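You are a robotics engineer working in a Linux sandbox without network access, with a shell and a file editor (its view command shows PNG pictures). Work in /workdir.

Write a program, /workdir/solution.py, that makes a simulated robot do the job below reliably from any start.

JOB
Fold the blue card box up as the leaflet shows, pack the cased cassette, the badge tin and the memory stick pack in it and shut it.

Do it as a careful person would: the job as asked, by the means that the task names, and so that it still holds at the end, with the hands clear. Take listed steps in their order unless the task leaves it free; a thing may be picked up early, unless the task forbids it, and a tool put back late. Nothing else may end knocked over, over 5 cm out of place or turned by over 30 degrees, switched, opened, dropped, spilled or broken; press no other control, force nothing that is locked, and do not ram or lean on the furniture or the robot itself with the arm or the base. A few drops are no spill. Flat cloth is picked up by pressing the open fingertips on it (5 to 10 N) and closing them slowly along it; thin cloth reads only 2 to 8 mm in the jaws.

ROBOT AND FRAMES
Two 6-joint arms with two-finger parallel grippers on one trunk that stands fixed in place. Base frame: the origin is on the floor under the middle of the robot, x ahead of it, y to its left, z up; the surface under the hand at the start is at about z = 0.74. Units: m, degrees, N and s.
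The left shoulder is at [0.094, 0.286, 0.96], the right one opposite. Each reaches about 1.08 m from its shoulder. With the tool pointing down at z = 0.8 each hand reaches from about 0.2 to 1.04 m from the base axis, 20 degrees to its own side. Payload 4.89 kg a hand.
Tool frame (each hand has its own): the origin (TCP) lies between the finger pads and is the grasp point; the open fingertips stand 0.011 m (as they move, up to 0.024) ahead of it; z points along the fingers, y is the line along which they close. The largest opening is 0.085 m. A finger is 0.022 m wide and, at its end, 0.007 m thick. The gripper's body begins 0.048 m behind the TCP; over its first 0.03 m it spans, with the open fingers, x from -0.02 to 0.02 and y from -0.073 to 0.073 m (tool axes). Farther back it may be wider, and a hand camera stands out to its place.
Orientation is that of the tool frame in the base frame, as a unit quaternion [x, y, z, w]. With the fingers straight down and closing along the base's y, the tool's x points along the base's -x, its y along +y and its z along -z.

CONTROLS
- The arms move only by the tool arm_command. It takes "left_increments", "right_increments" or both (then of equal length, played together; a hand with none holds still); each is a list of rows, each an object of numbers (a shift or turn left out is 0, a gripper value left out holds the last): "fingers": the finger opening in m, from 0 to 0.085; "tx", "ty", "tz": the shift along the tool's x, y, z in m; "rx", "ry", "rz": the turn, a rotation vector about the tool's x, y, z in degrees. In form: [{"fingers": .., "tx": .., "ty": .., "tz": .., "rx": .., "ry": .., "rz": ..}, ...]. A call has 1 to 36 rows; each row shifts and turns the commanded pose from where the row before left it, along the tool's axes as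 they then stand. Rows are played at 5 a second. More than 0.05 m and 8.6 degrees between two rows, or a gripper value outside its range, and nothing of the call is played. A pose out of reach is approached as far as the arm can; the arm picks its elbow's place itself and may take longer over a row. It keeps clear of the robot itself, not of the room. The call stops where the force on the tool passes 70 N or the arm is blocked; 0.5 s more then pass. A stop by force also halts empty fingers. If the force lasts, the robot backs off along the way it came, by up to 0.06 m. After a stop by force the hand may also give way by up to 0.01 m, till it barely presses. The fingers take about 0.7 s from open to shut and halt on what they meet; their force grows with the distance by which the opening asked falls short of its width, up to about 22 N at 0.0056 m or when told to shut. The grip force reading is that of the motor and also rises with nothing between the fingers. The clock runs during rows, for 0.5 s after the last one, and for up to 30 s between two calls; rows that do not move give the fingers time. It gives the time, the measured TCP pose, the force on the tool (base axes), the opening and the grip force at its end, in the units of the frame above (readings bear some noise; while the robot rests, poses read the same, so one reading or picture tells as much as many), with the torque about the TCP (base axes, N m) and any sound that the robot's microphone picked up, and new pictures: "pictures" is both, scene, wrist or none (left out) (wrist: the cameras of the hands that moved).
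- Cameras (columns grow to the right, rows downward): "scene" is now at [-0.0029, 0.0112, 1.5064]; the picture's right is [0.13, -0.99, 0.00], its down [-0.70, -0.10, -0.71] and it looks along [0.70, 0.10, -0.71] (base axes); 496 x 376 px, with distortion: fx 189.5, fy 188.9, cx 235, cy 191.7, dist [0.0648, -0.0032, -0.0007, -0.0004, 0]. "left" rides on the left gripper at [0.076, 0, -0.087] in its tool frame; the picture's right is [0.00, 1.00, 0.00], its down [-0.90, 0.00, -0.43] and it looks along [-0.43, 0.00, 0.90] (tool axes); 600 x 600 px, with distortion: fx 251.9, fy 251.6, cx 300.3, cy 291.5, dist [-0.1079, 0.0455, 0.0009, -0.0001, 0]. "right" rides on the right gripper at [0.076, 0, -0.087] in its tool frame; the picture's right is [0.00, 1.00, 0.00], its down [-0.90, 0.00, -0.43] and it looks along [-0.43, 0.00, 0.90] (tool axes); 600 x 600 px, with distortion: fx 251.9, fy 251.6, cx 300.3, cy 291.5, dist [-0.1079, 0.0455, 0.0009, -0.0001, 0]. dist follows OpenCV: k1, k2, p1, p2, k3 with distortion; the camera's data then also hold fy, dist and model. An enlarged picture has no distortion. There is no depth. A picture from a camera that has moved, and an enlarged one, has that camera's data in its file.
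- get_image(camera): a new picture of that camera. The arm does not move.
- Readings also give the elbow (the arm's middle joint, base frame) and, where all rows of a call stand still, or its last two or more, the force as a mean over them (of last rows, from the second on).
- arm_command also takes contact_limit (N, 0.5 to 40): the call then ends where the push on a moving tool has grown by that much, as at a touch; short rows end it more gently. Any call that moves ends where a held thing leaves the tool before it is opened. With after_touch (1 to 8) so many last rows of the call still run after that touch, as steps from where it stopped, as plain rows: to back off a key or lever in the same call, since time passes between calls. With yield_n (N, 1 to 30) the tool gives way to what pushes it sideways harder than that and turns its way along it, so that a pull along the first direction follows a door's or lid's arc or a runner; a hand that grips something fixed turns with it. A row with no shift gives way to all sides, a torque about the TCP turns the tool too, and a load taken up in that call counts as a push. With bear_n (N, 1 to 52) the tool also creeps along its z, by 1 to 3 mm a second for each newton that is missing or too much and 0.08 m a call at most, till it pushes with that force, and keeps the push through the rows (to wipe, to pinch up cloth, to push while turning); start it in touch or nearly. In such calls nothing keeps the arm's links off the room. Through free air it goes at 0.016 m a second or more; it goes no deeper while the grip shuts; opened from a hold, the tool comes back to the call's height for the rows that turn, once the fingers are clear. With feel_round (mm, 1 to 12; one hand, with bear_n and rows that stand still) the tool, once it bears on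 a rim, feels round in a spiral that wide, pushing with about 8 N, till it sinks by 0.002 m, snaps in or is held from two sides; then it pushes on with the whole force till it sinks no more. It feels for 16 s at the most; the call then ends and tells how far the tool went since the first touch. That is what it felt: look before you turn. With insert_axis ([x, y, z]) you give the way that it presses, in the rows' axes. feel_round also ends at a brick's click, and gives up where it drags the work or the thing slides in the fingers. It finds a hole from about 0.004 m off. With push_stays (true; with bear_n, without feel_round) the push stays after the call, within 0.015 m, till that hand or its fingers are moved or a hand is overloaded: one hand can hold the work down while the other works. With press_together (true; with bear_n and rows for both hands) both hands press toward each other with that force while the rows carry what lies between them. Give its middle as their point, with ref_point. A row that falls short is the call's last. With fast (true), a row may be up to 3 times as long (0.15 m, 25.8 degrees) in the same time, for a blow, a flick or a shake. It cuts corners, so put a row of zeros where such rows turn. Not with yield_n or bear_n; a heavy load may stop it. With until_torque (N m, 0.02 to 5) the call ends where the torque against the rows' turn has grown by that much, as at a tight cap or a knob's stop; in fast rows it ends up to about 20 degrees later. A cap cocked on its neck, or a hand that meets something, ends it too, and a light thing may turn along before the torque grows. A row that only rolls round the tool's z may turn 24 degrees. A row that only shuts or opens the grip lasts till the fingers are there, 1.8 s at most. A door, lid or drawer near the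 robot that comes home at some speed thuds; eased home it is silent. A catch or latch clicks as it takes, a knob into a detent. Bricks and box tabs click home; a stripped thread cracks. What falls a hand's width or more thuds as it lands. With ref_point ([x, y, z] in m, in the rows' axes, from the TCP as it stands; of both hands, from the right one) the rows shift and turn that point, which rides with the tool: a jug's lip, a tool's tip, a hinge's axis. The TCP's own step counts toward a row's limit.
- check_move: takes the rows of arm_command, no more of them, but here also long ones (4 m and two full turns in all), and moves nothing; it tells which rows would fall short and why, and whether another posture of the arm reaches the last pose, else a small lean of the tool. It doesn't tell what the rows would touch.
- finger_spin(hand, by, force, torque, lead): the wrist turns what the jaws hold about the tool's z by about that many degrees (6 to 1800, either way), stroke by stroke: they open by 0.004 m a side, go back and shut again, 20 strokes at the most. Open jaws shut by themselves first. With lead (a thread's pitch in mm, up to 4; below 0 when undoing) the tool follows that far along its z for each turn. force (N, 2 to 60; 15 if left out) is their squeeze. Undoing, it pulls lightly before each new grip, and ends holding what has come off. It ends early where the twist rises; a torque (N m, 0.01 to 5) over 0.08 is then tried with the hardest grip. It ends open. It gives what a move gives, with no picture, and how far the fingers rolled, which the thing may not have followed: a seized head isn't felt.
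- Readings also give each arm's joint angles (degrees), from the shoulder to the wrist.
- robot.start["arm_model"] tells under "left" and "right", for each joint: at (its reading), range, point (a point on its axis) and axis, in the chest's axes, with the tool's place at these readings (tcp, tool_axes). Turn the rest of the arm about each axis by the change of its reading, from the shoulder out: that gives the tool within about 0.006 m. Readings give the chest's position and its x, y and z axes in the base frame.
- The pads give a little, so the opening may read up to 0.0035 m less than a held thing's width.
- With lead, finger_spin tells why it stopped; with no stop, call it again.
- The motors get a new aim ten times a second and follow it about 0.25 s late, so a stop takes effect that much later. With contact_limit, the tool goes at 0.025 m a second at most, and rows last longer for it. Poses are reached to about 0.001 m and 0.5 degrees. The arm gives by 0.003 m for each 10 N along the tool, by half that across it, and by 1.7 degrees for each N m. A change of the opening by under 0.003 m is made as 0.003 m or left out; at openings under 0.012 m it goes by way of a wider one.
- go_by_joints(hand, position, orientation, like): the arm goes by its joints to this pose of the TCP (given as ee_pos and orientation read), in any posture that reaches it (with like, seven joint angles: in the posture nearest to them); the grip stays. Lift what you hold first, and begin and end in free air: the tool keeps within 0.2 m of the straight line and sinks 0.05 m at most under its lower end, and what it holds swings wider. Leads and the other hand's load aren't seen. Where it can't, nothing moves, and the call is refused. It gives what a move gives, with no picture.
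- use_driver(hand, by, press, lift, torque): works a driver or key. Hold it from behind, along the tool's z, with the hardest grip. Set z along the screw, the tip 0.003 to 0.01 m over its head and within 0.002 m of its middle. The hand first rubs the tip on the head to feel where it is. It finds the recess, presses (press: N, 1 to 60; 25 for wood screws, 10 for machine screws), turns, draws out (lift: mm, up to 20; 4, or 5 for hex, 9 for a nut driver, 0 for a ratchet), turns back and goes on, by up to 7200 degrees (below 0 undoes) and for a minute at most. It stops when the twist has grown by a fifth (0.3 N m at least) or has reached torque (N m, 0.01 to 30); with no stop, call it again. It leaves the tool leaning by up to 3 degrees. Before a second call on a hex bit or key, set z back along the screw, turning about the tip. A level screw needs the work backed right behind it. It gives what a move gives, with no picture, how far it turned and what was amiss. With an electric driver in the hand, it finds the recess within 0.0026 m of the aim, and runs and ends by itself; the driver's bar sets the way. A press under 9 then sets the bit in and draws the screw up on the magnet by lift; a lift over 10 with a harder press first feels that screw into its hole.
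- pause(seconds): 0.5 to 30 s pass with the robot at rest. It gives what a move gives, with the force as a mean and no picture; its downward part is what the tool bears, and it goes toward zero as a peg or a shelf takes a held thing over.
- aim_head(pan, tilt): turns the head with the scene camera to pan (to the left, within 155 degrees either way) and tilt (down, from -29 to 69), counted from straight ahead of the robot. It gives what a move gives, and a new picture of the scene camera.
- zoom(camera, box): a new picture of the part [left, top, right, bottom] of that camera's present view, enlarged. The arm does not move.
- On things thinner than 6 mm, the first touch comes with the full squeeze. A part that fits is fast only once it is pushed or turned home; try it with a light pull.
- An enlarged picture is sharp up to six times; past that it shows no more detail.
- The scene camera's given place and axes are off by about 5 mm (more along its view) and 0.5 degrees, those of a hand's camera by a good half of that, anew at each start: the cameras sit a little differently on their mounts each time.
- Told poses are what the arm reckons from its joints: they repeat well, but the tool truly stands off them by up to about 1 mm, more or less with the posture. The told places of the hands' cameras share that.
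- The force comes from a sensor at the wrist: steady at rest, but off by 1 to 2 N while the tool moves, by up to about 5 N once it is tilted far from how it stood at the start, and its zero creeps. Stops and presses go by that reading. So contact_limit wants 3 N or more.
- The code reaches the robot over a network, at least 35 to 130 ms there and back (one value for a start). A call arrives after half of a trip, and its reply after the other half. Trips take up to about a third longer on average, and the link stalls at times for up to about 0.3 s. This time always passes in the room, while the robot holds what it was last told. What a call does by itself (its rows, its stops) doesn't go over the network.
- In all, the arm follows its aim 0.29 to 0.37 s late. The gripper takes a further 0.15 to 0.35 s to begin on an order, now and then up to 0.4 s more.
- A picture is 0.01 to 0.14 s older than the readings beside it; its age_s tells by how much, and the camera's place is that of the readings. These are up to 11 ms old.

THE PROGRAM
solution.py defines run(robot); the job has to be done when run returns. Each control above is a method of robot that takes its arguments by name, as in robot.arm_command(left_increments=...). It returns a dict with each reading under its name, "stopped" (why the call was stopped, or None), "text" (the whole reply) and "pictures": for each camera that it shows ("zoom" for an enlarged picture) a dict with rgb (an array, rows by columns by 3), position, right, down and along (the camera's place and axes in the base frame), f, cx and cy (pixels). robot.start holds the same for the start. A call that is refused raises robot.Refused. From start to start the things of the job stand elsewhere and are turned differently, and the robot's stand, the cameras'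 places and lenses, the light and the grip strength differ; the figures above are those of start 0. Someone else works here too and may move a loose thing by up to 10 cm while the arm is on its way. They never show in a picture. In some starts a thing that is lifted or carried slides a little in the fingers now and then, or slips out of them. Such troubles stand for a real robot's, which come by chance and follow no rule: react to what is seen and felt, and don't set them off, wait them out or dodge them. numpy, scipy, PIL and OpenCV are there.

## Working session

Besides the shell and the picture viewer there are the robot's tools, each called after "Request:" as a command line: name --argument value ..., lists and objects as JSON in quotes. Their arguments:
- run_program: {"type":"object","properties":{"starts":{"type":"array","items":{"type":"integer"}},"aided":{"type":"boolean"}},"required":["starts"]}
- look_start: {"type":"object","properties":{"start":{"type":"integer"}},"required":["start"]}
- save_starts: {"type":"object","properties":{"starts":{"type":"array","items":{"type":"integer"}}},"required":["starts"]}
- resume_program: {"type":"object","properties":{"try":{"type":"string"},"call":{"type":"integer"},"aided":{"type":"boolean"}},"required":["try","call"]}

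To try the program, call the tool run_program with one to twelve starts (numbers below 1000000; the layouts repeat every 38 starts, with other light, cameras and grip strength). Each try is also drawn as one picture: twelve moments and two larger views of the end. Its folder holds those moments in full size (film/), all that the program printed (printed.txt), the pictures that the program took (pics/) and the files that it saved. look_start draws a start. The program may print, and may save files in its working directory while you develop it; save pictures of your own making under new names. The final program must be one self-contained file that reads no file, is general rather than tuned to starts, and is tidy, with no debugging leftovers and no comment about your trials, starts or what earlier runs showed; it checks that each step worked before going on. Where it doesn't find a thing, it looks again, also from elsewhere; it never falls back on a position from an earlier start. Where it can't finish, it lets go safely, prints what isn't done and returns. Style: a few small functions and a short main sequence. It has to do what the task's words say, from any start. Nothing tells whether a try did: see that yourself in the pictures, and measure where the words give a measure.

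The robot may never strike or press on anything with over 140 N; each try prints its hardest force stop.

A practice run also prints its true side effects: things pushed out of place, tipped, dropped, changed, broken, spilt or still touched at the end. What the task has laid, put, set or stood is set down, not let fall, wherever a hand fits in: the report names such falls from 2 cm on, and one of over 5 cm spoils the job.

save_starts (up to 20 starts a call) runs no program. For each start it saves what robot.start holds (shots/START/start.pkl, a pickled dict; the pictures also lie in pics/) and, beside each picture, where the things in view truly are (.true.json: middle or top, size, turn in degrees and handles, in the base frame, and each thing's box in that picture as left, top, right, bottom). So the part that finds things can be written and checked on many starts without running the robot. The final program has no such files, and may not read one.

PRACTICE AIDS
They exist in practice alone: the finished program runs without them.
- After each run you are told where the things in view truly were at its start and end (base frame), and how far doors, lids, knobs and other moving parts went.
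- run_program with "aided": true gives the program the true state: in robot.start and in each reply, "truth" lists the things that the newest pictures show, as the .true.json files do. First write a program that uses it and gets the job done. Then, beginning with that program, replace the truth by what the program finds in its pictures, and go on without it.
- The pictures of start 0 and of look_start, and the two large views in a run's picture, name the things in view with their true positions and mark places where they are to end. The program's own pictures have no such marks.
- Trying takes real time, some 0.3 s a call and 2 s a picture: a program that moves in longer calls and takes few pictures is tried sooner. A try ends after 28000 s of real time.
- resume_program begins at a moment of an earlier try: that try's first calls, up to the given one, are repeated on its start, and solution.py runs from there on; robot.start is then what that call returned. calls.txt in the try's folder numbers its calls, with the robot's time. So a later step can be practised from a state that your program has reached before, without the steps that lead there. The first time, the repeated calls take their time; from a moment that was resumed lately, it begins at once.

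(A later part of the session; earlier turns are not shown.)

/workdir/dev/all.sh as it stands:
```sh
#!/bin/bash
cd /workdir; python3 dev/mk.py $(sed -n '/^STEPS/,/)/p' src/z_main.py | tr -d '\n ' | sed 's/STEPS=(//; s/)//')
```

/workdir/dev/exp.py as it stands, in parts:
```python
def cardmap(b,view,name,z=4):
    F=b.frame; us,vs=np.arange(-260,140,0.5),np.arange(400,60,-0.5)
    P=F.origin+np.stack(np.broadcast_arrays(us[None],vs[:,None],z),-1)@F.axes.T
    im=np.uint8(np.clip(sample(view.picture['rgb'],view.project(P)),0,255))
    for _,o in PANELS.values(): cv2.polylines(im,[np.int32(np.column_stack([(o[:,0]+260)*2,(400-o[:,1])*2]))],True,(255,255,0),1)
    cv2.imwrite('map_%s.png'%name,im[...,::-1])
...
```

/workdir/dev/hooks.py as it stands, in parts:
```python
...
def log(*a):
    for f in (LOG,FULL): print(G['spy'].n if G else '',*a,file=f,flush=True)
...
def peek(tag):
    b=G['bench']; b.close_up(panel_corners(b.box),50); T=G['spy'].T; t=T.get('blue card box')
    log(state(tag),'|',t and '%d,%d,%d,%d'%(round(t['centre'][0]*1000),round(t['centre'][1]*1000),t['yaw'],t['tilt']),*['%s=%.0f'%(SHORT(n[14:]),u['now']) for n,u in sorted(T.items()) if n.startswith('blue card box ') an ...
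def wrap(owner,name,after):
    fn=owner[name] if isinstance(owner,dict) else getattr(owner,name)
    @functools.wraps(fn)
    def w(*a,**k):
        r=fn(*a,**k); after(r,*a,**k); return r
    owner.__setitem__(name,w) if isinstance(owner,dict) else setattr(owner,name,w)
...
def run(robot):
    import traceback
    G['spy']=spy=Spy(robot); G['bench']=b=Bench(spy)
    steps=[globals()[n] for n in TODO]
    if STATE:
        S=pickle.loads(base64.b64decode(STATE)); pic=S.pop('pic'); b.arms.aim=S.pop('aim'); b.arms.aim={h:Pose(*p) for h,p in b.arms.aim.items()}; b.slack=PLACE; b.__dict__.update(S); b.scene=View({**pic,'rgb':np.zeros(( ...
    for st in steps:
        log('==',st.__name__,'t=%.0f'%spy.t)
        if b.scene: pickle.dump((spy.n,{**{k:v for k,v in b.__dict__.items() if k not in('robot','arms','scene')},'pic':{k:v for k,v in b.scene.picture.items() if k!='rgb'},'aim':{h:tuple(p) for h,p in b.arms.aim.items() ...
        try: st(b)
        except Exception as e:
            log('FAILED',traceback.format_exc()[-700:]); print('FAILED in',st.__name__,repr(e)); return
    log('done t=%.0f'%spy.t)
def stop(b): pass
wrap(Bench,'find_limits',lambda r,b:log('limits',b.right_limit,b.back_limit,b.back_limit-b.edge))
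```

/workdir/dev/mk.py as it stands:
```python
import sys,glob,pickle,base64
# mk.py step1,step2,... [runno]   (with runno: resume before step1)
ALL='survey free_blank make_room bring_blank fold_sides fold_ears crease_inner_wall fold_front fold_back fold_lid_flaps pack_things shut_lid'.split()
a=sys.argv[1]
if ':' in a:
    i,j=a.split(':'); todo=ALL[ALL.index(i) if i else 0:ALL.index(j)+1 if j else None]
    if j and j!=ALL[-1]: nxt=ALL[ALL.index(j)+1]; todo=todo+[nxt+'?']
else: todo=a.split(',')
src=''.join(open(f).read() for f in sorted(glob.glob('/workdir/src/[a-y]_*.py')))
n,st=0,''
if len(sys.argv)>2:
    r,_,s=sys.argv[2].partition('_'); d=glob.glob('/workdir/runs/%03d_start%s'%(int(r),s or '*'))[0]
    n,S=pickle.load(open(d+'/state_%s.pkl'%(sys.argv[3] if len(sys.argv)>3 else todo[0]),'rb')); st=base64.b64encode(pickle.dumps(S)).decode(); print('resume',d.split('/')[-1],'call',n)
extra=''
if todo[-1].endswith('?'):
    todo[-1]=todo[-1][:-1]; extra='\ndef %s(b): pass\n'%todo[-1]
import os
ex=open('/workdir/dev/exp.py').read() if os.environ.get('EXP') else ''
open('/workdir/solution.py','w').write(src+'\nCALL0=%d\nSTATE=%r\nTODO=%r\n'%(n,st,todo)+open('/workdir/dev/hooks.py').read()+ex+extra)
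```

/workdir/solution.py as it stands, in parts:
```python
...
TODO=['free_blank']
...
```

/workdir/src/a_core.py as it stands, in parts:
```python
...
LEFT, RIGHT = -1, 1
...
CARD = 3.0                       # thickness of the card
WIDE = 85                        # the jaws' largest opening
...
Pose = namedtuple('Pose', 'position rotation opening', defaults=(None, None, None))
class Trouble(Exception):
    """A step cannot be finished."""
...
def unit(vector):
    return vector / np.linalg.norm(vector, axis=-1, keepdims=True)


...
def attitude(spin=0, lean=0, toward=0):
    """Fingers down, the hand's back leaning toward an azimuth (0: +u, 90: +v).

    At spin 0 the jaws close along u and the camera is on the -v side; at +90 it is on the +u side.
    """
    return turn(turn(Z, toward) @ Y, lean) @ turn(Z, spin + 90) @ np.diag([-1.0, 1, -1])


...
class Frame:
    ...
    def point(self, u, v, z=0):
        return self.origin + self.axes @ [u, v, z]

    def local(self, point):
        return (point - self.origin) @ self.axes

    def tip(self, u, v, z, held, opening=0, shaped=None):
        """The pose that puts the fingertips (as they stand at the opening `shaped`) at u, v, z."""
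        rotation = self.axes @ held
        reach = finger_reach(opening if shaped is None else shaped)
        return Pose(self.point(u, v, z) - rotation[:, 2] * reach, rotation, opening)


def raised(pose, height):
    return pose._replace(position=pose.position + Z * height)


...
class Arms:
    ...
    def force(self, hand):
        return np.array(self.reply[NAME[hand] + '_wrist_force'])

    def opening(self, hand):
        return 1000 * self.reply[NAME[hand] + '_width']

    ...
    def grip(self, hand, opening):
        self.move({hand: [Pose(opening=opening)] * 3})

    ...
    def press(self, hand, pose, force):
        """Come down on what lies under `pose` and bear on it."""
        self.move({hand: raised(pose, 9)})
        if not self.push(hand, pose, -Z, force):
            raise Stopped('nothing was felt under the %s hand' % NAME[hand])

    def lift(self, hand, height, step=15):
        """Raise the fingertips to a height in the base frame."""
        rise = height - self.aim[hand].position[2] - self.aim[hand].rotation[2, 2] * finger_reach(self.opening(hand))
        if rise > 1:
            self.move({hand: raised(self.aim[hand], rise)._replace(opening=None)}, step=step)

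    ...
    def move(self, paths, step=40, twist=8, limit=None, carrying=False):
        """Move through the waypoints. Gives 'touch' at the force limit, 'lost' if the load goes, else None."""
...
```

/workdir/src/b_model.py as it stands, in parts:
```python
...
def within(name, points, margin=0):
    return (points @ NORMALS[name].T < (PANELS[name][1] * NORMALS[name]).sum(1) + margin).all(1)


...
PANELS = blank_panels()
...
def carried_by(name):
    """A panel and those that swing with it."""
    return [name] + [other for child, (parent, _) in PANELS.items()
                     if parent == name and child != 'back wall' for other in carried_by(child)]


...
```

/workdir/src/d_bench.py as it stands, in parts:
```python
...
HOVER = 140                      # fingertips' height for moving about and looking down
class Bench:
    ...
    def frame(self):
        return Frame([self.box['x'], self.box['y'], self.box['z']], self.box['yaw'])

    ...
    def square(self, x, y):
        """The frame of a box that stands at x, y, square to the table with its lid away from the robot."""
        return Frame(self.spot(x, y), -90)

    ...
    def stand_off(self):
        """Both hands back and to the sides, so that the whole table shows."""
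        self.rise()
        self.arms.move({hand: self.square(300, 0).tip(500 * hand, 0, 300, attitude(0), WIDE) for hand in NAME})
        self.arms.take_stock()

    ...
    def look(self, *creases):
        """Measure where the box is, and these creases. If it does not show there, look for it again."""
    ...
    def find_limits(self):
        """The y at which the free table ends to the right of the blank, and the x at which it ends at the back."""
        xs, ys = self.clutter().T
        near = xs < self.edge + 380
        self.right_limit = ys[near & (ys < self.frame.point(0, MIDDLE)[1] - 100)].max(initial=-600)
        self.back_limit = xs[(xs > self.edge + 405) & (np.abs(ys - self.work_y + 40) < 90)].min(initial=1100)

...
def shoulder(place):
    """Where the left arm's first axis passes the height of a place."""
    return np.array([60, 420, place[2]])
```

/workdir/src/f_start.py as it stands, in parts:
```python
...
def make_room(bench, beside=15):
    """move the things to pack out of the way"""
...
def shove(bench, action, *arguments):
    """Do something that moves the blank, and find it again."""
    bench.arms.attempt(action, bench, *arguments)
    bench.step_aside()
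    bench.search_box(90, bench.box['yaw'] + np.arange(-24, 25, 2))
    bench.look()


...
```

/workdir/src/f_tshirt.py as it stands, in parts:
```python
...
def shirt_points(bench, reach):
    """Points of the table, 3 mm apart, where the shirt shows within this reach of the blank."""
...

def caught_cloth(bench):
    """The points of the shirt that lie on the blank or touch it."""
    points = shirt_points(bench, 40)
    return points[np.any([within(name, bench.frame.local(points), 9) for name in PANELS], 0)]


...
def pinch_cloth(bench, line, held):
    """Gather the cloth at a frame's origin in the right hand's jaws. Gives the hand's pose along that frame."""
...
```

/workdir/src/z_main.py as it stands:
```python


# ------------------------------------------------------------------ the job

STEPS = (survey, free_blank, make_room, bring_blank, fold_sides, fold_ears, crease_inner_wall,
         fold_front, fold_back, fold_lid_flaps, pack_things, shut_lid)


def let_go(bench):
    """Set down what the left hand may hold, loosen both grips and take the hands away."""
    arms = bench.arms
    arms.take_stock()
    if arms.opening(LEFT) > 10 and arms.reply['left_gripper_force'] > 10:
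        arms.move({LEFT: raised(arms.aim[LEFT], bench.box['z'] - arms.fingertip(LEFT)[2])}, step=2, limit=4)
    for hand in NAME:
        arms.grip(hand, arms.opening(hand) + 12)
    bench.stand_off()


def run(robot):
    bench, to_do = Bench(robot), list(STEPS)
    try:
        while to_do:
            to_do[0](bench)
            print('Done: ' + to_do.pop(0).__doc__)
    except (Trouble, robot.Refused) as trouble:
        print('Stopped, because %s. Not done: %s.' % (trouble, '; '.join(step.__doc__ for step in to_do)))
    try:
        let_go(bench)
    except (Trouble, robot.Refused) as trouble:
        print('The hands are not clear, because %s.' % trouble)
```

```bash
cd /workdir; head -9 dev/exp_wiggle.py > dev/exp.py; cat >> dev/exp.py <<'E'
CM=[]
def on_blank(bench, points, margin):
    return np.any([within(name, bench.frame.local(points), margin) for name in PANELS], 0)

def peel_places(bench):
    cloth = shirt_points(bench, 40)
    on = cloth[on_blank(bench, cloth, 9)]
    rim = cloth[on_blank(bench, cloth, 22) & ~on_blank(bench, cloth, 12)]
    rim = rim[np.argsort(np.linalg.norm(rim - on.mean(0), axis=1))[:max(len(rim)//2,1)]]
    pinch = min(rim, key=lambda p: np.linalg.norm(p - rim.mean(0)))
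    spots = pinch + np.mgrid[-120:121:5, 30:150:5, 0:1].reshape(3, -1).T
    clear = np.linalg.norm(spots[:, None] - cloth, axis=2).min(1) > 16
    inner = np.all([on_blank(bench, spots + 10 * way, 0.5) for way in (X, -X, Y, -Y)], 0)
    return min(spots[clear & inner], key=lambda p: np.linalg.norm(p - pinch)), pinch

def peel(bench, hold, pinch):
    arms = bench.arms
    at = bench.square(*pinch[:2])
    pinch_cloth(bench, at, attitude(90, 15, 0))
    arms.move({RIGHT: at.tip(10, 0, 25, attitude(90, 25, 0))}, step=8)
    pose = bench.square(*hold[:2]).tip(8, -3, CARD + 5, attitude(-90, 35, 200))
    arms.move({LEFT: pose._replace(position=pose.position + [0, 70, 110])})
    arms.press(LEFT, pose, 35)
    out=[]
    for z in range(35, 170, 10):
        arms.move({RIGHT: at.tip(0, 0, z, attitude(90, 25, 0))}, step=4)
        pull = np.linalg.norm(arms.force(RIGHT)); out.append('%.0f/%.0f'%(pull,arms.opening(RIGHT)))
        if pull > 34 or arms.opening(RIGHT) < 0.8 or np.linalg.norm(arms.force(LEFT)) > 60:
            break
    peek('top')
    log('peel',bench.frame.local(hold)[:2],bench.frame.local(pinch)[:2],*out)
    arms.move({RIGHT: [at.tip(15, 0, 0.6 * z, attitude(90, 25, 0)), at.tip(40, 0, 20, attitude(90, 15, 0))]}, step=8)
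    arms.grip(RIGHT, 60)
    arms.lift(RIGHT, bench.box['z'] + HOVER)
    arms.move({LEFT: raised(pose, 8)}, step=3)

G['show']=('lf','lid','bw','llw','rlw')
def free_blank(bench):
    bench.stand_off()
    caught = caught_cloth(bench)
    home = shirt_points(bench, 400).mean(0)
    away = unit(caught.mean(0) - home); n=0
    for _ in range(10):
        hold, pinch = peel_places(bench)
        short = np.linalg.norm(hold - shoulder(hold)) - 990
        if short > 0:
            shove(bench, drag, away * np.clip(1.3 * short + 20, 50, 110), 0)
        else:
            shove(bench, peel, hold, pinch); n+=1
        bench.stand_off()
        caught = caught_cloth(bench)
        if not len(caught) or n>=5: break
    shirt_points(bench,400)
E
EXP=1 python3 dev/mk.py survey,free_blank
```

```text
(no output)
```

Request:
run_program --starts '[10,47,51]' --aided true

```text
start 10: the program ran to its end; ended at 323 s after 179 calls; force stops 0; side effects: merch tee was pushed out of place; picture: runs/101_start10/film.png
truly, at the start (base frame, m): blue card box middle [0.644, -0.154, 0.742], turned -171.0 degrees; cased cassette middle [0.753, 0.019, 0.775], turned -26.0 degrees; blue card box inside top [0.644, -0.156, 0.743], turned -171.0 degrees; badge tin middle [0.546, 0.116, 0.749], turned -11.0 degrees; memory stick pack middle [0.674, 0.127, 0.748], turned -12.0 degrees; cover nut middle [0.654, 0.34, 0.855], turned -90.0 degrees; head cover middle [0.654, 0.34, 0.827], turned -90.0 degrees; tape echo mix knob middle [0.6, 0.256, 0.778], turned to 135.0 degrees (shut 0.0, open 270.0); tape echo repeat knob middle [0.6, 0.298, 0.778], turned to 135.0 degrees (shut 0.0, open 270.0); blue card box back wall middle [0.659, -0.252, 0.742], turned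 to 0.3 degrees (shut 90.0, open 0.0); tape echo time knob middle [0.6, 0.34, 0.778], turned to 135.0 degrees (shut 0.0, open 270.0); blue card box lid middle [0.673, -0.345, 0.743], turned to 0.8 degrees (shut 90.0, open 0.0); blue card box right back ear middle [0.541, -0.27, 0.742], turned to 0.0 degrees (shut 90.0, open 0.0); blue card box right lid wing middle [0.566, -0.365, 0.743], turned to -0.0 degrees (shut 90.0, open 0.0); tape echo middle [0.689, 0.34, 0.8], turned -90.0 degrees; blue card box left back ear middle [0.776, -0.234, 0.742], turned to 0.0 degrees (shut 90.0, open 0.0)
truly, at the end (base frame, m): blue card box middle [0.652, -0.03, 0.748], turned -172.0 degrees; cased cassette middle [0.795, 0.054, 0.775], turned -80.0 degrees; blue card box inside top [0.652, -0.032, 0.749], turned -172.0 degrees; badge tin middle [0.534, 0.175, 0.749], turned -14.0 degrees; memory stick pack middle [0.666, 0.195, 0.748], turned 5.0 degrees; cracked pinch roller middle [0.59, 0.53, 0.747], turned -90.0 degrees; cover nut middle [0.654, 0.34, 0.855], turned -90.0 degrees; tape echo time knob middle [0.6, 0.34, 0.778], turned to 135.0 degrees (shut 0.0, open 270.0); head cover middle [0.654, 0.34, 0.827], turned -90.0 degrees
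truly, parts that move: tape echo mix knob turns from 0 (shut) to 270 (open) degrees: 135 at the start, 135 to 135 on the way, 135 at the end; tape echo repeat knob turns from 0 (shut) to 270 (open) degrees: 135 at the start, 135 to 135 on the way, 135 at the end; blue card box back wall turns from 90 (shut) to 0 (open) degrees: 0.3 at the start, -0.6 to 22.1 on the way, 7.8 at the end; tape echo time knob turns from 0 (shut) to 270 (open) degrees: 135 at the start, 135 to 135 on the way, 135 at the end; blue card box lid turns from 90 (shut) to 0 (open) degrees: 0.8 at the start, -48.1 to 2.4 on the way, -18.6 at the end; blue card box right back ear turns from 90 (shut) to 0 (open) degrees: 0 at the start, 0 to 0.6 on the way, 0.4 at the end; blue card box right lid wing turns from 90 (shut) to 0 (open) degrees: -0 at the start, -0 to 1.5 on the way, 1.1 at the end; blue card box left back ear turns from 90 (shut) to 0 (open) degrees: 0 at the start, 0 to 0.5 on the way, 0.4 at the end

start 47: the program ran to its end; ended at 251 s after 141 calls; force stops 0; side effects: none; picture: runs/101_start47/film.png
truly, at the start (base frame, m): blue card box middle [0.646, -0.172, 0.742], turned 162.0 degrees; cased cassette middle [0.687, 0.114, 0.775], turned -18.0 degrees; blue card box inside top [0.645, -0.174, 0.744], turned 162.0 degrees; badge tin middle [0.476, 0.132, 0.749], turned -93.0 degrees; memory stick pack middle [0.803, 0.103, 0.748], turned 52.0 degrees; cover nut middle [0.654, 0.39, 0.855], turned -90.0 degrees; head cover middle [0.654, 0.39, 0.827], turned -90.0 degrees; tape echo mix knob middle [0.6, 0.306, 0.778], turned to 135.0 degrees (shut 0.0, open 270.0); tape echo repeat knob middle [0.6, 0.348, 0.778], turned to 135.0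 degrees (shut 0.0, open 270.0); tape echo middle [0.689, 0.39, 0.8], turned -90.0 degrees; tape echo time knob middle [0.6, 0.39, 0.778], turned to 135.0 degrees (shut 0.0, open 270.0); blue card box left lid wing middle [0.687, -0.393, 0.743], turned to -0.0 degrees (shut 90.0, open 0.0); teal t-shirt middle [0.674, -0.508, 0.767], its own corners (two of the hem, then the upper outer ends) [[0.62, -0.531, 0.746], [0.646, -0.484, 0.742], [0.684, -0.541, 0.741], [0.672, -0.361, 0.748]], the middle of its top edge [0.715, -0.47, 0.742], 20% lying open; blue card box lid middle [0.585, -0.356, 0.743], turned to -0.0 degrees (shut 90.0, open 0.0); blue card box left back ear middle [0.727, -0.303, 0.743], turned to -0.0 degrees (shut 90.0, open 0.0); blue card box back wall middle [0.614, -0.266, 0.743], turned to 0.1 degrees (shut 90.0, open 0.0)
truly, at the end (base frame, m): blue card box middle [0.591, -0.071, 0.742], turned 178.0 degrees; cased cassette middle [0.687, 0.114, 0.775], turned -18.0 degrees; blue card box inside top [0.591, -0.073, 0.743], turned 178.0 degrees; badge tin middle [0.476, 0.132, 0.749], turned -93.0 degrees; memory stick pack middle [0.803, 0.103, 0.748], turned 52.0 degrees; cover nut middle [0.654, 0.39, 0.855], turned -90.0 degrees; tape echo time knob middle [0.6, 0.39, 0.778], turned to 135.0 degrees (shut 0.0, open 270.0); blue card box right lid wing middle [0.475, -0.263, 0.742], turned to 1.2 degrees (shut 90.0, open 0.0); cracked pinch roller middle [0.59, 0.58, 0.747], turned -90.0 degrees; head cover middle [0.654, 0.39, 0.827], turned -90.0 degrees; tape echo repeat knob middle [0.6, 0.348, 0.778], turned to 135.0 degrees (shut 0.0, open 270.0); blue card box lid flap middle [0.581, -0.353, 0.745], turned to 12.6 degrees (shut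 90.0, open 0.0)
truly, parts that move: tape echo mix knob turns from 0 (shut) to 270 (open) degrees: 135 at the start, 135 to 135 on the way, 135 at the end; tape echo repeat knob turns from 0 (shut) to 270 (open) degrees: 135 at the start, 135 to 135 on the way, 135 at the end; tape echo time knob turns from 0 (shut) to 270 (open) degrees: 135 at the start, 135 to 135 on the way, 135 at the end; blue card box left lid wing turns from 90 (shut) to 0 (open) degrees: -0 at the start, -0 to 6.3 on the way, 0 at the end; blue card box lid turns from 90 (shut) to 0 (open) degrees: -0 at the start, -3 to 1.6 on the way, -0 at the end; blue card box left back ear turns from 90 (shut) to 0 (open) degrees: -0 at the start, -0 to 0.6 on the way, 0.5 at the end; blue card box back wall turns from 90 (shut) to 0 (open) degrees: 0.1 at the start, -1.5 to 0.8 on the way, -0 at the end; blue card box right lid wing turns from 90 (shut) to 0 (open) degrees: -0 at the start, -0 to 1.6 on the way, 1.2 at the end

start 51: the program ran to its end; ended at 252 s after 149 calls; force stops 0; side effects: merch tee was pushed out of place; picture: runs/101_start51/film.png
truly, at the start (base frame, m): blue card box middle [0.71, -0.218, 0.742], turned 168.0 degrees; cased cassette middle [0.746, 0.009, 0.775], turned 5.0 degrees; blue card box inside top [0.71, -0.22, 0.743], turned 168.0 degrees; badge tin middle [0.646, 0.147, 0.749], turned -53.0 degrees; memory stick pack middle [0.881, 0.025, 0.748], turned -119.0 degrees; blue card box back wall middle [0.69, -0.315, 0.742], turned to 0.4 degrees (shut 90.0, open 0.0); blue card box right back ear middle [0.574, -0.291, 0.742], turned to -0.0 degrees (shut 90.0, open 0.0); cover nut middle [0.704, 0.34, 0.855], turned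 -90.0 degrees; blue card box lid middle [0.671, -0.408, 0.743], turned to 0.3 degrees (shut 90.0, open 0.0); blue card box right side middle [0.593, -0.194, 0.742], turned to -0.0 degrees (shut 90.0, open 0.0); blue card box right lid wing middle [0.563, -0.388, 0.743], turned to -0.0 degrees (shut 90.0, open 0.0); tape echo mix knob middle [0.65, 0.256, 0.778], turned to 135.0 degrees (shut 0.0, open 270.0); head cover middle [0.704, 0.34, 0.827], turned -90.0 degrees; tape echo repeat knob middle [0.65, 0.298, 0.778], turned to 135.0 degrees (shut 0.0, open 270.0); blue card box left back ear middle [0.806, -0.339, 0.742], turned to -0.0 degrees (shut 90.0, open 0.0); tape echo time knob middle [0.65, 0.34, 0.778], turned to 135.0 degrees (shut 0.0, open 270.0)
truly, at the end (base frame, m): blue card box middle [0.642, -0.081, 0.749], turned -172.0 degrees; cased cassette middle [0.741, 0.149, 0.775], turned -6.0 degrees; blue card box inside top [0.642, -0.082, 0.751], turned -172.0 degrees; badge tin middle [0.647, 0.169, 0.749], turned -64.0 degrees; memory stick pack middle [0.881, 0.025, 0.748], turned -119.0 degrees
truly, parts that move: blue card box back wall turns from 90 (shut) to 0 (open) degrees: 0.4 at the start, -4.1 to 9.9 on the way, 1.1 at the end; blue card box right back ear turns from 90 (shut) to 0 (open) degrees: -0 at the start, -0 to 0.6 on the way, 0.5 at the end; blue card box lid turns from 90 (shut) to 0 (open) degrees: 0.3 at the start, -36.8 to 9.6 on the way, -12.1 at the end; blue card box right side turns from 90 (shut) to 0 (open) degrees: -0 at the start, -3.8 to 1.1 on the way, 1 at the end; blue card box right lid wing turns from 90 (shut) to 0 (open) degrees: -0 at the start, -0 to 1.3 on the way, 1.2 at the end; tape echo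 mix knob turns from 0 (shut) to 270 (open) degrees: 135 at the start, 135 to 135 on the way, 135 at the end; tape echo repeat knob turns from 0 (shut) to 270 (open) degrees: 135 at the start, 135 to 135 on the way, 135 at the end; blue card box left back ear turns from 90 (shut) to 0 (open) degrees: -0 at the start, -0 to 4.7 on the way, 1.2 at the end
FAILED in free_blank Trouble('the box is not to be seen in the shape that it should have')
```

```bash
cd /workdir; for s in 10 47 51; do echo "## $s"; grep -v "look \|edge\|limits\|calib" runs/101_start$s/log.txt | cut -c1-200; done; python3 - <<'E'
import cv2,numpy as np
rows=[]
for s in (10,47,51):
    im=cv2.imread(f'runs/101_start{s}/cards.png'); n=im.shape[1]//240
    tiles=[im[:,i*240:(i+1)*240] for i in range(n)]
    rows.append(np.hstack(([tiles[0]*0]*7+tiles)[-7:]))
cv2.imwrite('/tmp/c.png',np.vstack(rows))
E
```

```text
## 10
0 == survey t=0
23 == free_blank t=41
25 caught 289 [ 27.3 294.4]
26 teal 4324 [ 691.2 -569.6]
30 drag [-16.2  67. ] 0
37 caught 275 [ 26.7 294.9]
66 top L[63,287,9]F[2,3,35]w0 R[27,319,162]F[1,0,-1]w4 | 643,-125,-172,0 bw=-0 llw=-0 lid=-0 lf=19 rlw=2
66 peel [ 59.6 278. ] [ 26.3 319.4] 5/6 6/6 7/6 9/5 13/5 16/5 1/4 1/4 1/4 1/4 1/4 1/4 1/4 1/4
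77 caught 94 [  6.2 291.4]
81   STOP stopped in row 5 (left hand): the held thing left the tool; the commanded pose is now the 
82 drag [-23.7  98.2] 0
89 caught 183 [ 13.8 293. ]
93   STOP stopped in row 3 (left hand): the held thing left the tool; the commanded pose is now the 
94 drag [-11.7  48.6] 0
101 caught 232 [ 13.6 292.9]
128 top L[-21,300,8]F[2,-1,39]w0 R[13,317,161]F[1,1,-1]w5 | 652,-30,-171,3 bw=8 llw=1 lid=-18 lf=15 rlw=1
128 peel [-29.5 293. ] [ 12.5 319.2] 5/5 8/5 12/5 7/5 14/5 14/5 16/5 1/5 2/5 1/5 1/5 1/5 2/5 2/5
139 caught 21 [ 41.5 309.6]
167 top L[47,298,9]F[6,-1,35]w0 R[39,321,162]F[1,0,-0]w6 | 652,-31,-172,4 bw=8 llw=1 lid=-20 lf=8 rlw=1
167 peel [ 43.3 288.7] [ 38.5 320. ] 2/6 1/6 2/6 2/6 1/6 1/6 1/6 2/6 1/6 1/6 1/6 1/6 1/6 1/6
178 caught 0 
179 teal 4057 [ 675.4 -507.4]
179 done t=323
## 47
0 == survey t=0
23 == free_blank t=44
25 caught 822 [-88.3 239.4]
26 teal 4468 [ 691.1 -521.3]
30   STOP stopped in row 3 (left hand): the held thing left the tool; the commanded pose is now the 
31 drag [-18.6  46.4] 0
38 caught 785 [-88.1 243.4]
67 top L[-39,249,9]F[-5,-0,30]w0 R[-113,274,163]F[-1,-0,-2]w8 | 616,-137,172,0 bw=0 llw=3 lid=-0 lf=17 rlw=1
67 peel [-35.9 240.4] [-113.8  274.7] 1/9 1/9 2/9 4/9 5/8 6/8 8/8 8/8 5/8 2/8 1/8 2/8 2/8 2/8
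78 caught 119 [-110.8  250.2]
82 drag [-18.6  46.4] 0
83   STOP stopped in row 3 (left hand): the held thing left the tool; the commanded pose is now the 
90 caught 77 [-109.5  252.3]
118 top L[-120,231,8]F[-2,-0,33]w0 R[-118,270,163]F[-0,0,-0]w4 | 605,-117,176,0 bw=-0 llw=0 lid=0 lf=13 rlw=1
118 peel [-118.5  224. ] [-118.7  269.3] 2/6 3/6 5/6 7/6 9/6 12/5 19/5 17/4 1/4 1/4 1/4 1/4 1/4 1/4
129 caught 81 [-80.2 291.7]
133 drag [-18.6  46.4] 0
140 caught 0 
141 teal 3982 [ 687.1 -514.4]
141 done t=250
## 51
0 == survey t=0
23 == free_blank t=45
25 caught 1029 [-53.5 260.2]
26 teal 4468 [ 742.3 -571.4]
30 drag [-38.3 103.1] 0
37 caught 937 [-50.4 263.6]
41 drag [-38.3 103.1] 0
42   STOP stopped in row 3 (left hand): the held thing left the tool; the commanded pose is now the 
49 caught 941 [-49.3 263.5]
53   STOP stopped in row 3 (left hand): the held thing left the tool; the commanded pose is now the 
54 drag [-17.4  46.9] 0
61 caught 939 [-49.2 263.1]
87   NOTE the left forearm leant on something, up to 4 N
88   NOTE the left forearm leant on something, up to 5 N
89 top L[-109,248,11]F[-4,1,38]w0 R[-67,314,153]F[5,-4,-20]w4 | 672,-58,180,36 bw=-1 llw=33 lid=1 lf=64 rlw=-0
89 peel [-106.6  239. ] [-72.1 316.7] 7/4 10/4 13/4 18/4 19/4 20/4 21/4 22/4 22/4 27/4 26/4 22/4 16/4 21/4
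90   NOTE the left forearm leant on something, up to 5 N
100 caught 460 [-48.8 283. ]
128 top L[5,295,9]F[2,-2,35]w0 R[-49,318,163]F[-0,1,0]w4 | 642,-81,-171,4 bw=1 llw=9 lid=-13 lf=21 rlw=1
128 peel [  5.  287.1] [-49.6 317.7] 8/4 11/4 15/4 19/4 1/4 4/4 1/4 1/4 1/4 1/4 1/4 1/4 1/4 1/4
137 LOOK FAILED 0.33 648.8,-81.7,-171.4 T(642,-81,-172,4) flap=0/24
141 LOOK FAILED 0.33 648.8,-81.7,-171.0 T(642,-81,-172,4)
145 LOOK FAILED 0.33 648.8,-77.7,-171.0 T(642,-81,-172,4)
149 LOOK FAILED 0.33 648.8,-81.7,-171.0 T(642,-81,-172,4)
149 FAILED Traceback (most recent call last):
  File "solution.py", line 1590, in run
    try: st(b)
         ~~^^^
  File "solution.py", line 1653, in free_blank
    shove(bench, peel, hold, pinch); n+=1
    ~~~~~^^^^^^^^^^^^^^^^^^^^^^^^^^
  File "solution.py", line 930, in shove
    bench.look()
    ~~~~~~~~~~^^
  File "solution.py", line 674, in look
    raise Trouble('the box is not to be seen in the shape that it should have')
<run_path>.Trouble: the box is not to be seen in the shape that it should have
```

View /tmp/c.png

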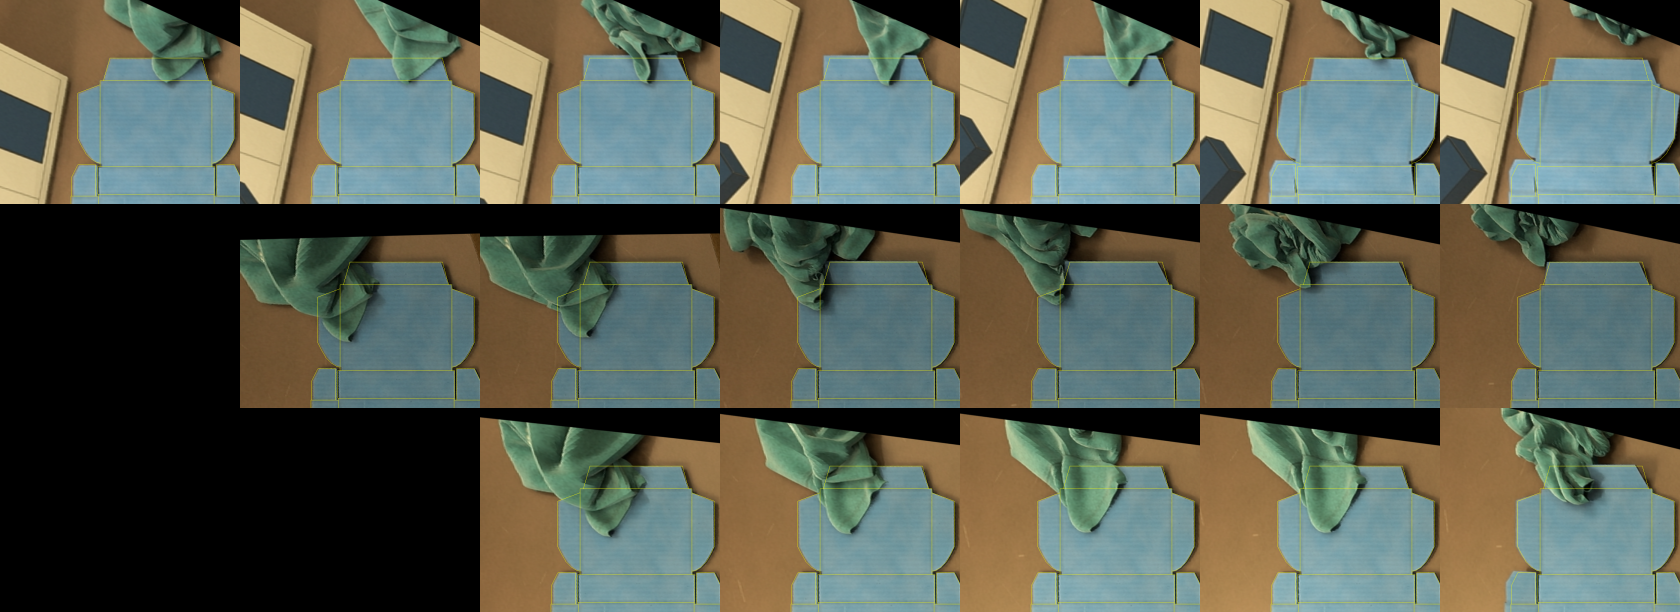

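```bash
cd /workdir; sed -n 75,131p src/g_fold.py; cat src/i_lid.py
```

```text
            arms.move({worker: upright(length + 11, 6)})
            arms.move({worker: upright(length + 11, -1.5)}, step=3)
            arms.push(worker, upright(length, -1.5), -crease.axes[:, 0], force)
            overdrive = (arms.pose(worker).position - arms.aim[worker].position) @ crease.axes[:, 0]
            arms.move({worker: [upright((length - overdrive) * cos(a), (length - overdrive) * sin(a))
                                for a in range(7, 58, 7)]})
            arms.move({worker: [upright((length + 3) * cos(50), length * sin(50)),
                                upright(length + 8, 0.73 * length)]}, step=5)
        arms.move({worker: leaning(length + 5, 7)}, step=10)
        arms.move({worker: [on_face(a, length, length - radius) for a in range(22, 76, 6)]
                   + [on_face(a, radius) for a in np.linspace(78, over, 10)]})
        arms.wait(wait)
        arms.move({worker: [on_face(a, radius) for a in np.linspace(over, 70, 8)] + [leaning(30, 90)]})
        arms.move({holder: raised(hold, 6)}, step=5)
    return stroke


def fold_sides(bench):
    """fold the side walls up"""
    for hand in (RIGHT, LEFT):
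        side = NAME[hand] + ' side'
        bend(bench, side, 83, 151, 12, raise_panel(bench, side, hand, 45.5, 35),
             (NAME[hand] + ' front ear', NAME[hand] + ' back ear'))
        slide(bench, bench.work_x)


def turn_ear(bench, hand, end):
    """The stroke that turns an ear of a raised side inward; then it nudges the side upright again."""
    arms = bench.arms

    def stroke(over, wait):
        frame, outward_azimuth = bench.frame, 90 - 90 * hand
        held = attitude(90 * hand, 5, outward_azimuth)
        hold = frame.tip(-40 * hand, 0, CARD + FINGER * sin(20), attitude(-90 * hand, 20, outward_azimuth + 180), WIDE)

        def on_ear(angle, z=20):
            normal = np.array([cos(angle), sin(angle)])
            u, v = ([99 - 34 * sin(angle), 73.5 + 34 * cos(angle)] + 1.5 * normal
                    + np.clip(3 * normal, -1, 1) * [10.5, 11])
            return frame.tip(hand * u, end * v, z, held)

        arms.move({hand: on_ear(-35, 90), -hand: raised(hold, 85)})
        arms.press(-hand, hold, 25)
        arms.move({hand: [on_ear(-35)] + [on_ear(a) for a in np.linspace(-35, over, 22)]})
        arms.wait(wait)
        arms.move({hand: [on_ear(a) for a in np.linspace(over, 65, 8)] + [on_ear(65, 70)]
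                   + [frame.tip(122 * hand, 0, z, held) for z in (70, 30)]})
        arms.move({hand: [frame.tip(u * hand, 0, 30, held) for u in (106, 122)]}, step=4)
        arms.move({-hand: raised(hold, 6)}, step=5)
    return stroke


def fold_ears(bench):
    """turn the four ears in"""
    for hand in (RIGHT, LEFT):
        for end, ear in ((-1, ' front ear'), (1, ' back ear')):
            bend(bench, NAME[hand] + ear, 84, 160, 5, turn_ear(bench, hand, end), [NAME[hand] + ' side'])


# ------------------------------------------------------------------ the lid

LID = 143.2                      # the lid's length


def fold_back(bench):
    """crease the back wall by tipping the tray over it"""
    arms = bench.arms
    x = min(509, bench.back_limit - 385)         # where both hands have reach and room for the lid's flaps

    def stroke(over, wait):
        if not pinch_side(bench, 20, 35):
            return
        frame, tilt, over = bench.square(x, bench.work_y), bench.box['base'], min(over, 94)
        hold = frame.tip(-10, 112, 8, attitude(-90, 30, 125))
        arms.move({RIGHT: wall_pose(frame, tilt, 20, 35)}, step=15)
        bench.box.update(x=x, y=bench.work_y, yaw=-90.0)
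        arms.move({LEFT: [frame.tip(-120, 110, 170, attitude(-90)), raised(hold, 80)]})
        arms.press(LEFT, hold, 22)
        arms.move({RIGHT: [wall_pose(frame, a, 20, 35) for a in np.linspace(tilt, over, 20)]})
        arms.wait(wait)
        arms.move({RIGHT: [wall_pose(frame, a, 20, 35) for a in np.linspace(over, 56, 7)]})
        arms.grip(RIGHT, 40)
        arms.move({RIGHT: wall_pose(frame, 56, 100, 35)})
        arms.move({LEFT: raised(hold, 6)}, step=5)
        arms.move({LEFT: frame.tip(-60, 160, 130, attitude(-90, 30, 125))})

    bend(bench, 'base', 36, 92, 10, stroke)


def fold_lid_flaps(bench):
    """fold the lid's wings and flap, and stand the tray on its floor again"""
    for hand in (RIGHT, LEFT):
        wing = NAME[hand] + ' wing'
        bend(bench, wing, 42, 95, 1, raise_panel(bench, wing, hand, 37, 28))
    bend(bench, 'flap', 78, 142, 10, raise_panel(bench, 'flap', RIGHT, 37.8, 28, 10, 28))
    for _ in range(3):
        bench.look('base')
        if pinch_side(bench, 20, 20):
            tilt, x = bench.box['base'], max(574, bench.edge + 95)
            bench.arms.move({RIGHT: [wall_pose(bench.frame, a, 20, 20) for a in np.linspace(tilt, 0, 9)]})
            bench.arms.move({RIGHT: wall_pose(bench.square(x, bench.work_y), 0, 20, 20)}, step=15)
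            bench.arms.grip(RIGHT, 40)
            bench.box.update({'x': x, 'y': bench.work_y, 'yaw': -90.0, 'base': 0.0, 'back wall': tilt})
            return bench.look('back wall')
    raise Trouble('the tipped tray could not be taken hold of')


def lid_axes(back, lid):
    """The middle of the lid's crease, the way along the lid and its outer normal, in the box's frame."""
    return (np.array([0, 76.5 + 45.8 * cos(back), 1.5 + 45.8 * sin(back)]),
            np.array([0, cos(back + lid), sin(back + lid)]), np.array([0, sin(back + lid), -cos(back + lid)]))


def behind_lid(frame, back, lid, u=58, clear=0):
    """The shut right fingers hanging behind the lid's end."""
    crease, along, _ = lid_axes(back, lid)
    radius = LID - 23 / along[2]
    return frame.tip(u, crease[1] + max(LID * along[1], radius * along[1]) + 11.5 + clear,
                     crease[2] + radius * along[2] - clear / 2, attitude(0, 5, 90))


def astride_lid(frame, hand, lid, out=0, up=0):
    """Open jaws across a side of the lid: one fingertip on the lid, the other pad on the wing."""
    crease, along, normal = lid_axes(90, lid)
    opening, outward_axis = 56, hand * X * sin(18) + normal * cos(18)
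    z, x = -outward_axis * cos(30) - along * sin(30), along * cos(30) - outward_axis * sin(30)
    across, tips = normal * sin(18) - hand * X * cos(18), z * finger_reach(opening)
    place = np.linalg.solve([normal, across, along], [
        normal @ (crease - tips - across * opening / 2 - x * FINGER) + 1.5,
        across @ (crease + hand * X * 94.5 + normal * 0.5) + opening / 2, along @ (crease - tips) + 100])
    return Pose(frame.point(*place + hand * X * out + normal * up),
                frame.axes @ np.column_stack([x, np.cross(z, x), z]), opening)


def raise_lid(bench):
    """Stand the back wall up and bring the lid forward, until both hands are astride it."""
    arms, frame, back, lid = bench.arms, bench.frame, bench.box['back wall'], bench.box['lid']

    def steadying(clear):
        return frame.tip(-20, -78 - clear * sin(35), 48 + clear * cos(35), attitude(0, 35, 270))

    arms.move({LEFT: steadying(60), RIGHT: frame.tip(180, 110, 190, attitude(0, 5, 90))})
    arms.move({LEFT: steadying(6), RIGHT: behind_lid(frame, back, lid, 180, 20)})
    arms.move({LEFT: steadying(-4)}, step=3)
    arms.move({RIGHT: behind_lid(frame, back, lid, 58, 20)}, step=20)
    arms.move({RIGHT: [behind_lid(frame, a, lid) for a in np.linspace(back - 5, 90, 12)]
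               + [behind_lid(frame, 90, a) for a in np.linspace(lid, 40, 11)]}, step=8)
    arms.wait(3)
    arms.move({RIGHT: behind_lid(frame, 90, 30)}, step=6)
    arms.move({LEFT: steadying(40)}, step=10)
    arms.move({LEFT: [frame.tip(-170, -90, 130, attitude(0, 25, 180), 56), astride_lid(frame, LEFT, 30, 70, 30),
                      astride_lid(frame, LEFT, 30, 26, 15)]})
    arms.move({LEFT: astride_lid(frame, LEFT, 30, 26)}, step=4)
    arms.move({RIGHT: behind_lid(frame, 90, 15)}, step=10)
    arms.move({RIGHT: [astride_lid(frame, RIGHT, 30, 40, 30), astride_lid(frame, RIGHT, 30, 26, 15)]})
    arms.move({RIGHT: astride_lid(frame, RIGHT, 30, 26)}, step=4)


def tuck_wings(bench):
    """Press the wings in and lower them between the walls; False if they catch. The right hand stays on the lid."""
    arms, frame = bench.arms, bench.frame

    def both(stages, **options):
        return arms.move({hand: [astride_lid(frame, hand, *stage) for stage in stages] for hand in NAME},
                         step=4, **options)

    both([(30, 0), (30, -5)])
    if both([(lid, -5) for lid in range(33, 55, 3)], limit=12):
        both([(30, -5), (30, 26), (30, 40, 50)])
        return False
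    both([(56, 5), (60, 16), (68, 16)])
    arms.move({LEFT: [astride_lid(frame, LEFT, 68, 20, 15), astride_lid(frame, LEFT, 68, 50, 60)]}, step=20)
    return True


def tuck_flap(bench):
    """The left fingers guide the flap behind the front wall while the right hand presses the lid home."""
    arms, frame = bench.arms, bench.frame
    arms.move({LEFT: [poking(frame, -30, -130, 110, 35), poking(frame, -30, -85, 72, 35)]}, step=20)
    arms.move({LEFT: poking(frame, -30, -64, 70, 35)}, step=3)
    jammed = arms.move({RIGHT: [astride_lid(frame, RIGHT, lid, 16) for lid in (71, 74, 77, 80)],
                        LEFT: [poking(frame, -30, -64, z, 35) for z in (66, 62, 61, 61)]}, step=4, limit=12)
    arms.move({LEFT: poking(frame, -30, -110, 90, 35)}, step=10)
    if not jammed and not arms.move({RIGHT: [astride_lid(frame, RIGHT, lid, 16) for lid in (84, 88, 92.5)]},
                                    step=4, limit=15):
        arms.wait(10)
    arms.move({RIGHT: raised(arms.aim[RIGHT], 20)}, step=4)


def shut_lid(bench):
    """shut the lid with its wings and flap inside"""
    bench.look('back wall')
    for _ in range(4):
        raise_lid(bench)
        if tuck_wings(bench):
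            tuck_flap(bench)
            bench.box.update(dict.fromkeys(carried_by('back wall'), 90.0))
        bench.step_aside()
        bench.arms.wait(10)
        bench.look('back wall', 'lid')
        if min(bench.box['back wall'], bench.box['lid']) > 85:
            return
    raise Trouble('the lid does not stay shut')
```

```bash
cd /workdir; cp src/f_tshirt.py dev/f_tshirt_slide.py; python3 - <<'E'
s=open('/workdir/src/f_tshirt.py').read()
head=s[:s.index('def caught_cloth')]
new=head+'''def on_blank(bench, points, margin):
    return np.any([within(name, bench.frame.local(points), margin) for name in PANELS], 0)


def peeling_places(bench, cloth):
    """Where to hold the blank down, on bare card close to the cloth, and where to take the cloth beside it."""
    caught = cloth[on_blank(bench, cloth, 9)].mean(0)
    rim = sorted(cloth[~on_blank(bench, cloth, 12)], key=lambda point: np.linalg.norm(point - caught))[:30]
    pinch = min(rim, key=lambda point: np.linalg.norm(point - np.mean(rim, 0)), default=caught)
    holds = [(bench.frame.point(u, v), abs(u)) for u in range(-60, 61, 5) for v in range(-145, 281, 5)]
    return min(holds, key=lambda hold: np.linalg.norm(hold[0] - pinch) + hold[1] / 2 + 1000 * (
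        hold[0][1] < pinch[1] + 30 or np.linalg.norm(cloth - hold[0], axis=1).min() < 16))[0], pinch


def pinch_cloth(bench, place, lean):
    """Gather the cloth at a place in the right hand's jaws."""
    arms, frame = bench.arms, bench.square(*place[:2])

    def jaws(z, opening=None):
        return frame.tip(0, 0, z, attitude(90, lean, 0), opening, 0)

    arms.move({RIGHT: [jaws(160, 70), jaws(80)]})
    arms.move({RIGHT: jaws(-2)}, step=5, limit=14)
    arms.move({RIGHT: [jaws(5 - opening / 11, opening) for opening in range(60, -1, -10)]})
    arms.grip(RIGHT, 0)
    arms.move({RIGHT: jaws(20)}, step=5)


def peel(bench, hold, pinch):
    """Hold the blank down, lift the cloth off it and lay the cloth down farther away."""
    arms, frame, held = bench.arms, bench.square(*pinch[:2]), attitude(90, 25, 0)
    hold = bench.square(*hold[:2]).tip(8, -3, CARD + 5, attitude(-90, 35, 200))
    pinch_cloth(bench, pinch, 15)
    arms.move({RIGHT: frame.tip(10, 0, 25, held)}, step=8)
    arms.move({LEFT: hold._replace(position=hold.position + [0, 70, 110])})
    arms.press(LEFT, hold, 45)
    for z in range(35, 170, 10):
        arms.move({RIGHT: frame.tip(0, 0, z, held)}, step=4)
        if np.linalg.norm(arms.force(RIGHT)) > 30 or np.linalg.norm(arms.force(LEFT)) > 60:
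            break
    arms.move({RIGHT: [frame.tip(z / 10, 0, 0.6 * z, held), frame.tip(z / 3, 0, 20, held)]}, step=8, limit=20)
    arms.grip(RIGHT, 60)
    arms.lift(RIGHT, bench.box['z'] + HOVER)
    arms.move({LEFT: raised(hold, 8)}, step=3)


def return_shirt(bench, home):
    """Draw the shirt back until its middle is about where it was."""
    for _ in range(4):
        middle = shirt_points(bench, 400).mean(0)
        off = home - middle
        if np.linalg.norm(off) < 25:
            return
        pinch_cloth(bench, middle + 30 * unit(off), 0)
        bench.arms.move({RIGHT: Pose(bench.arms.aim[RIGHT].position + unit(off) * min(np.linalg.norm(off), 90))},
                        step=8, limit=15)
        bench.arms.grip(RIGHT, WIDE)
        bench.stand_off()


def free_blank(bench):
    """get the blank clear of the shirt"""
    bench.stand_off()
    cloth = shirt_points(bench, 40)
    if not on_blank(bench, cloth, 9).any():
        return
    home = shirt_points(bench, 400).mean(0)
    away = unit(cloth[on_blank(bench, cloth, 9)].mean(0) - home)
    make_room(bench, 170)
    for attempt in range(12):
        hold, pinch = peeling_places(bench, cloth)
        short = np.linalg.norm(hold - shoulder(hold)) - 990
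        if attempt == 0 or short > 0:
            shove(bench, drag, away * np.clip(1.3 * short + 20, 50, 110), 0)
        else:
            shove(bench, peel, hold, pinch)
        bench.stand_off()
        cloth = shirt_points(bench, 40)
        if not on_blank(bench, cloth, 9).any():
            break
    return_shirt(bench, home)
    if on_blank(bench, cloth, 9).any():
        raise Trouble('the shirt does not come off the blank')
    bench.look(*carried_by('lid')[1:])
    bench.stand_off()
    bench.find_limits()
'''
open('/workdir/src/f_tshirt.py','w').write(new)
E
cat dev/exp_log_full.py | cut -c1-260
```

```text
def cardmap(b,view,name,z=4):
    F=b.frame; us,vs=np.arange(-260,140,0.5),np.arange(400,60,-0.5)
    P=F.origin+np.stack(np.broadcast_arrays(us[None],vs[:,None],z),-1)@F.axes.T
    im=np.uint8(np.clip(sample(view.picture['rgb'],view.project(P)),0,255))
    for _,o in PANELS.values(): cv2.polylines(im,[np.int32(np.column_stack([(o[:,0]+260)*2,(400-o[:,1])*2]))],True,(255,255,0),1)
    cv2.imwrite('map_%s.png'%name,im[...,::-1])
wrap(globals(),'caught_cloth',lambda r,b:(log('caught',len(r),b.frame.local(r).mean(0)[:2] if len(r) else ''),CM.append('c%d'%len(CM)),cardmap(b,G['view'],CM[-1]),cv2.imwrite('cards.png',np.hstack([cv2.resize(cv2.imread('map_%s.png'%n),(400,340),interpolation=
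wrap(globals(),'shirt_points',lambda r,b,reach:reach>100 and log('teal',len(r),r.mean(0)[:2]))
wrap(globals(),'drag',lambda r,b,s,w:log('drag',s[:2],round(w)))
wrap(globals(),'slide_out',lambda r,b,l,n,h:log('slid',b.frame.local(l.origin)[:2],round(n),b.frame.local(h)[:2]))
CM=[]
```

```bash
cd /workdir; python3 - <<'E'
s=open('dev/exp_log_full.py').read().split('\n')
s=s[:6]+["""def _sp(r,b,reach):
    if reach>100: return log('teal',len(r),r.mean(0)[:2])
    c=r[on_blank(b,r,9)]; log('caught',len(c),b.frame.local(c).mean(0)[:2] if len(c) else '')
    CM.append('c%d'%len(CM)); cardmap(b,G['view'],CM[-1]); cv2.imwrite('cards.png',np.hstack([cv2.resize(cv2.imread('map_%s.png'%n),(240,204),interpolation=cv2.INTER_AREA) for n in CM[-16:]]))
wrap(globals(),'shirt_points',_sp)
wrap(globals(),'drag',lambda r,b,s,w:log('drag',s[:2],round(w)))
wrap(globals(),'peel',lambda r,b,h,p:log('peel',b.frame.local(h)[:2],b.frame.local(p)[:2]))
CM=[]
"""]
open('dev/exp_log_full.py','w').write('\n'.join(s))
h=open('dev/hooks.py').read()
h=h.replace("    log('done t=%.0f'%spy.t)\n","    if 'shut_lid' in TODO: let_go(b)\n    log('done t=%.0f'%spy.t)\n")
open('dev/hooks.py','w').write(h)
E
cp dev/exp_log_full.py dev/exp.py; EXP=1 bash dev/all.sh; python3 -m py_compile solution.py; grep -n "^TODO" solution.py
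```

```text
1514:TODO=['survey', 'free_blank', 'make_room', 'bring_blank', 'fold_sides', 'fold_ears', 'crease_inner_wall', 'fold_front', 'fold_back', 'fold_lid_flaps', 'pack_things', 'shut_lid']
```

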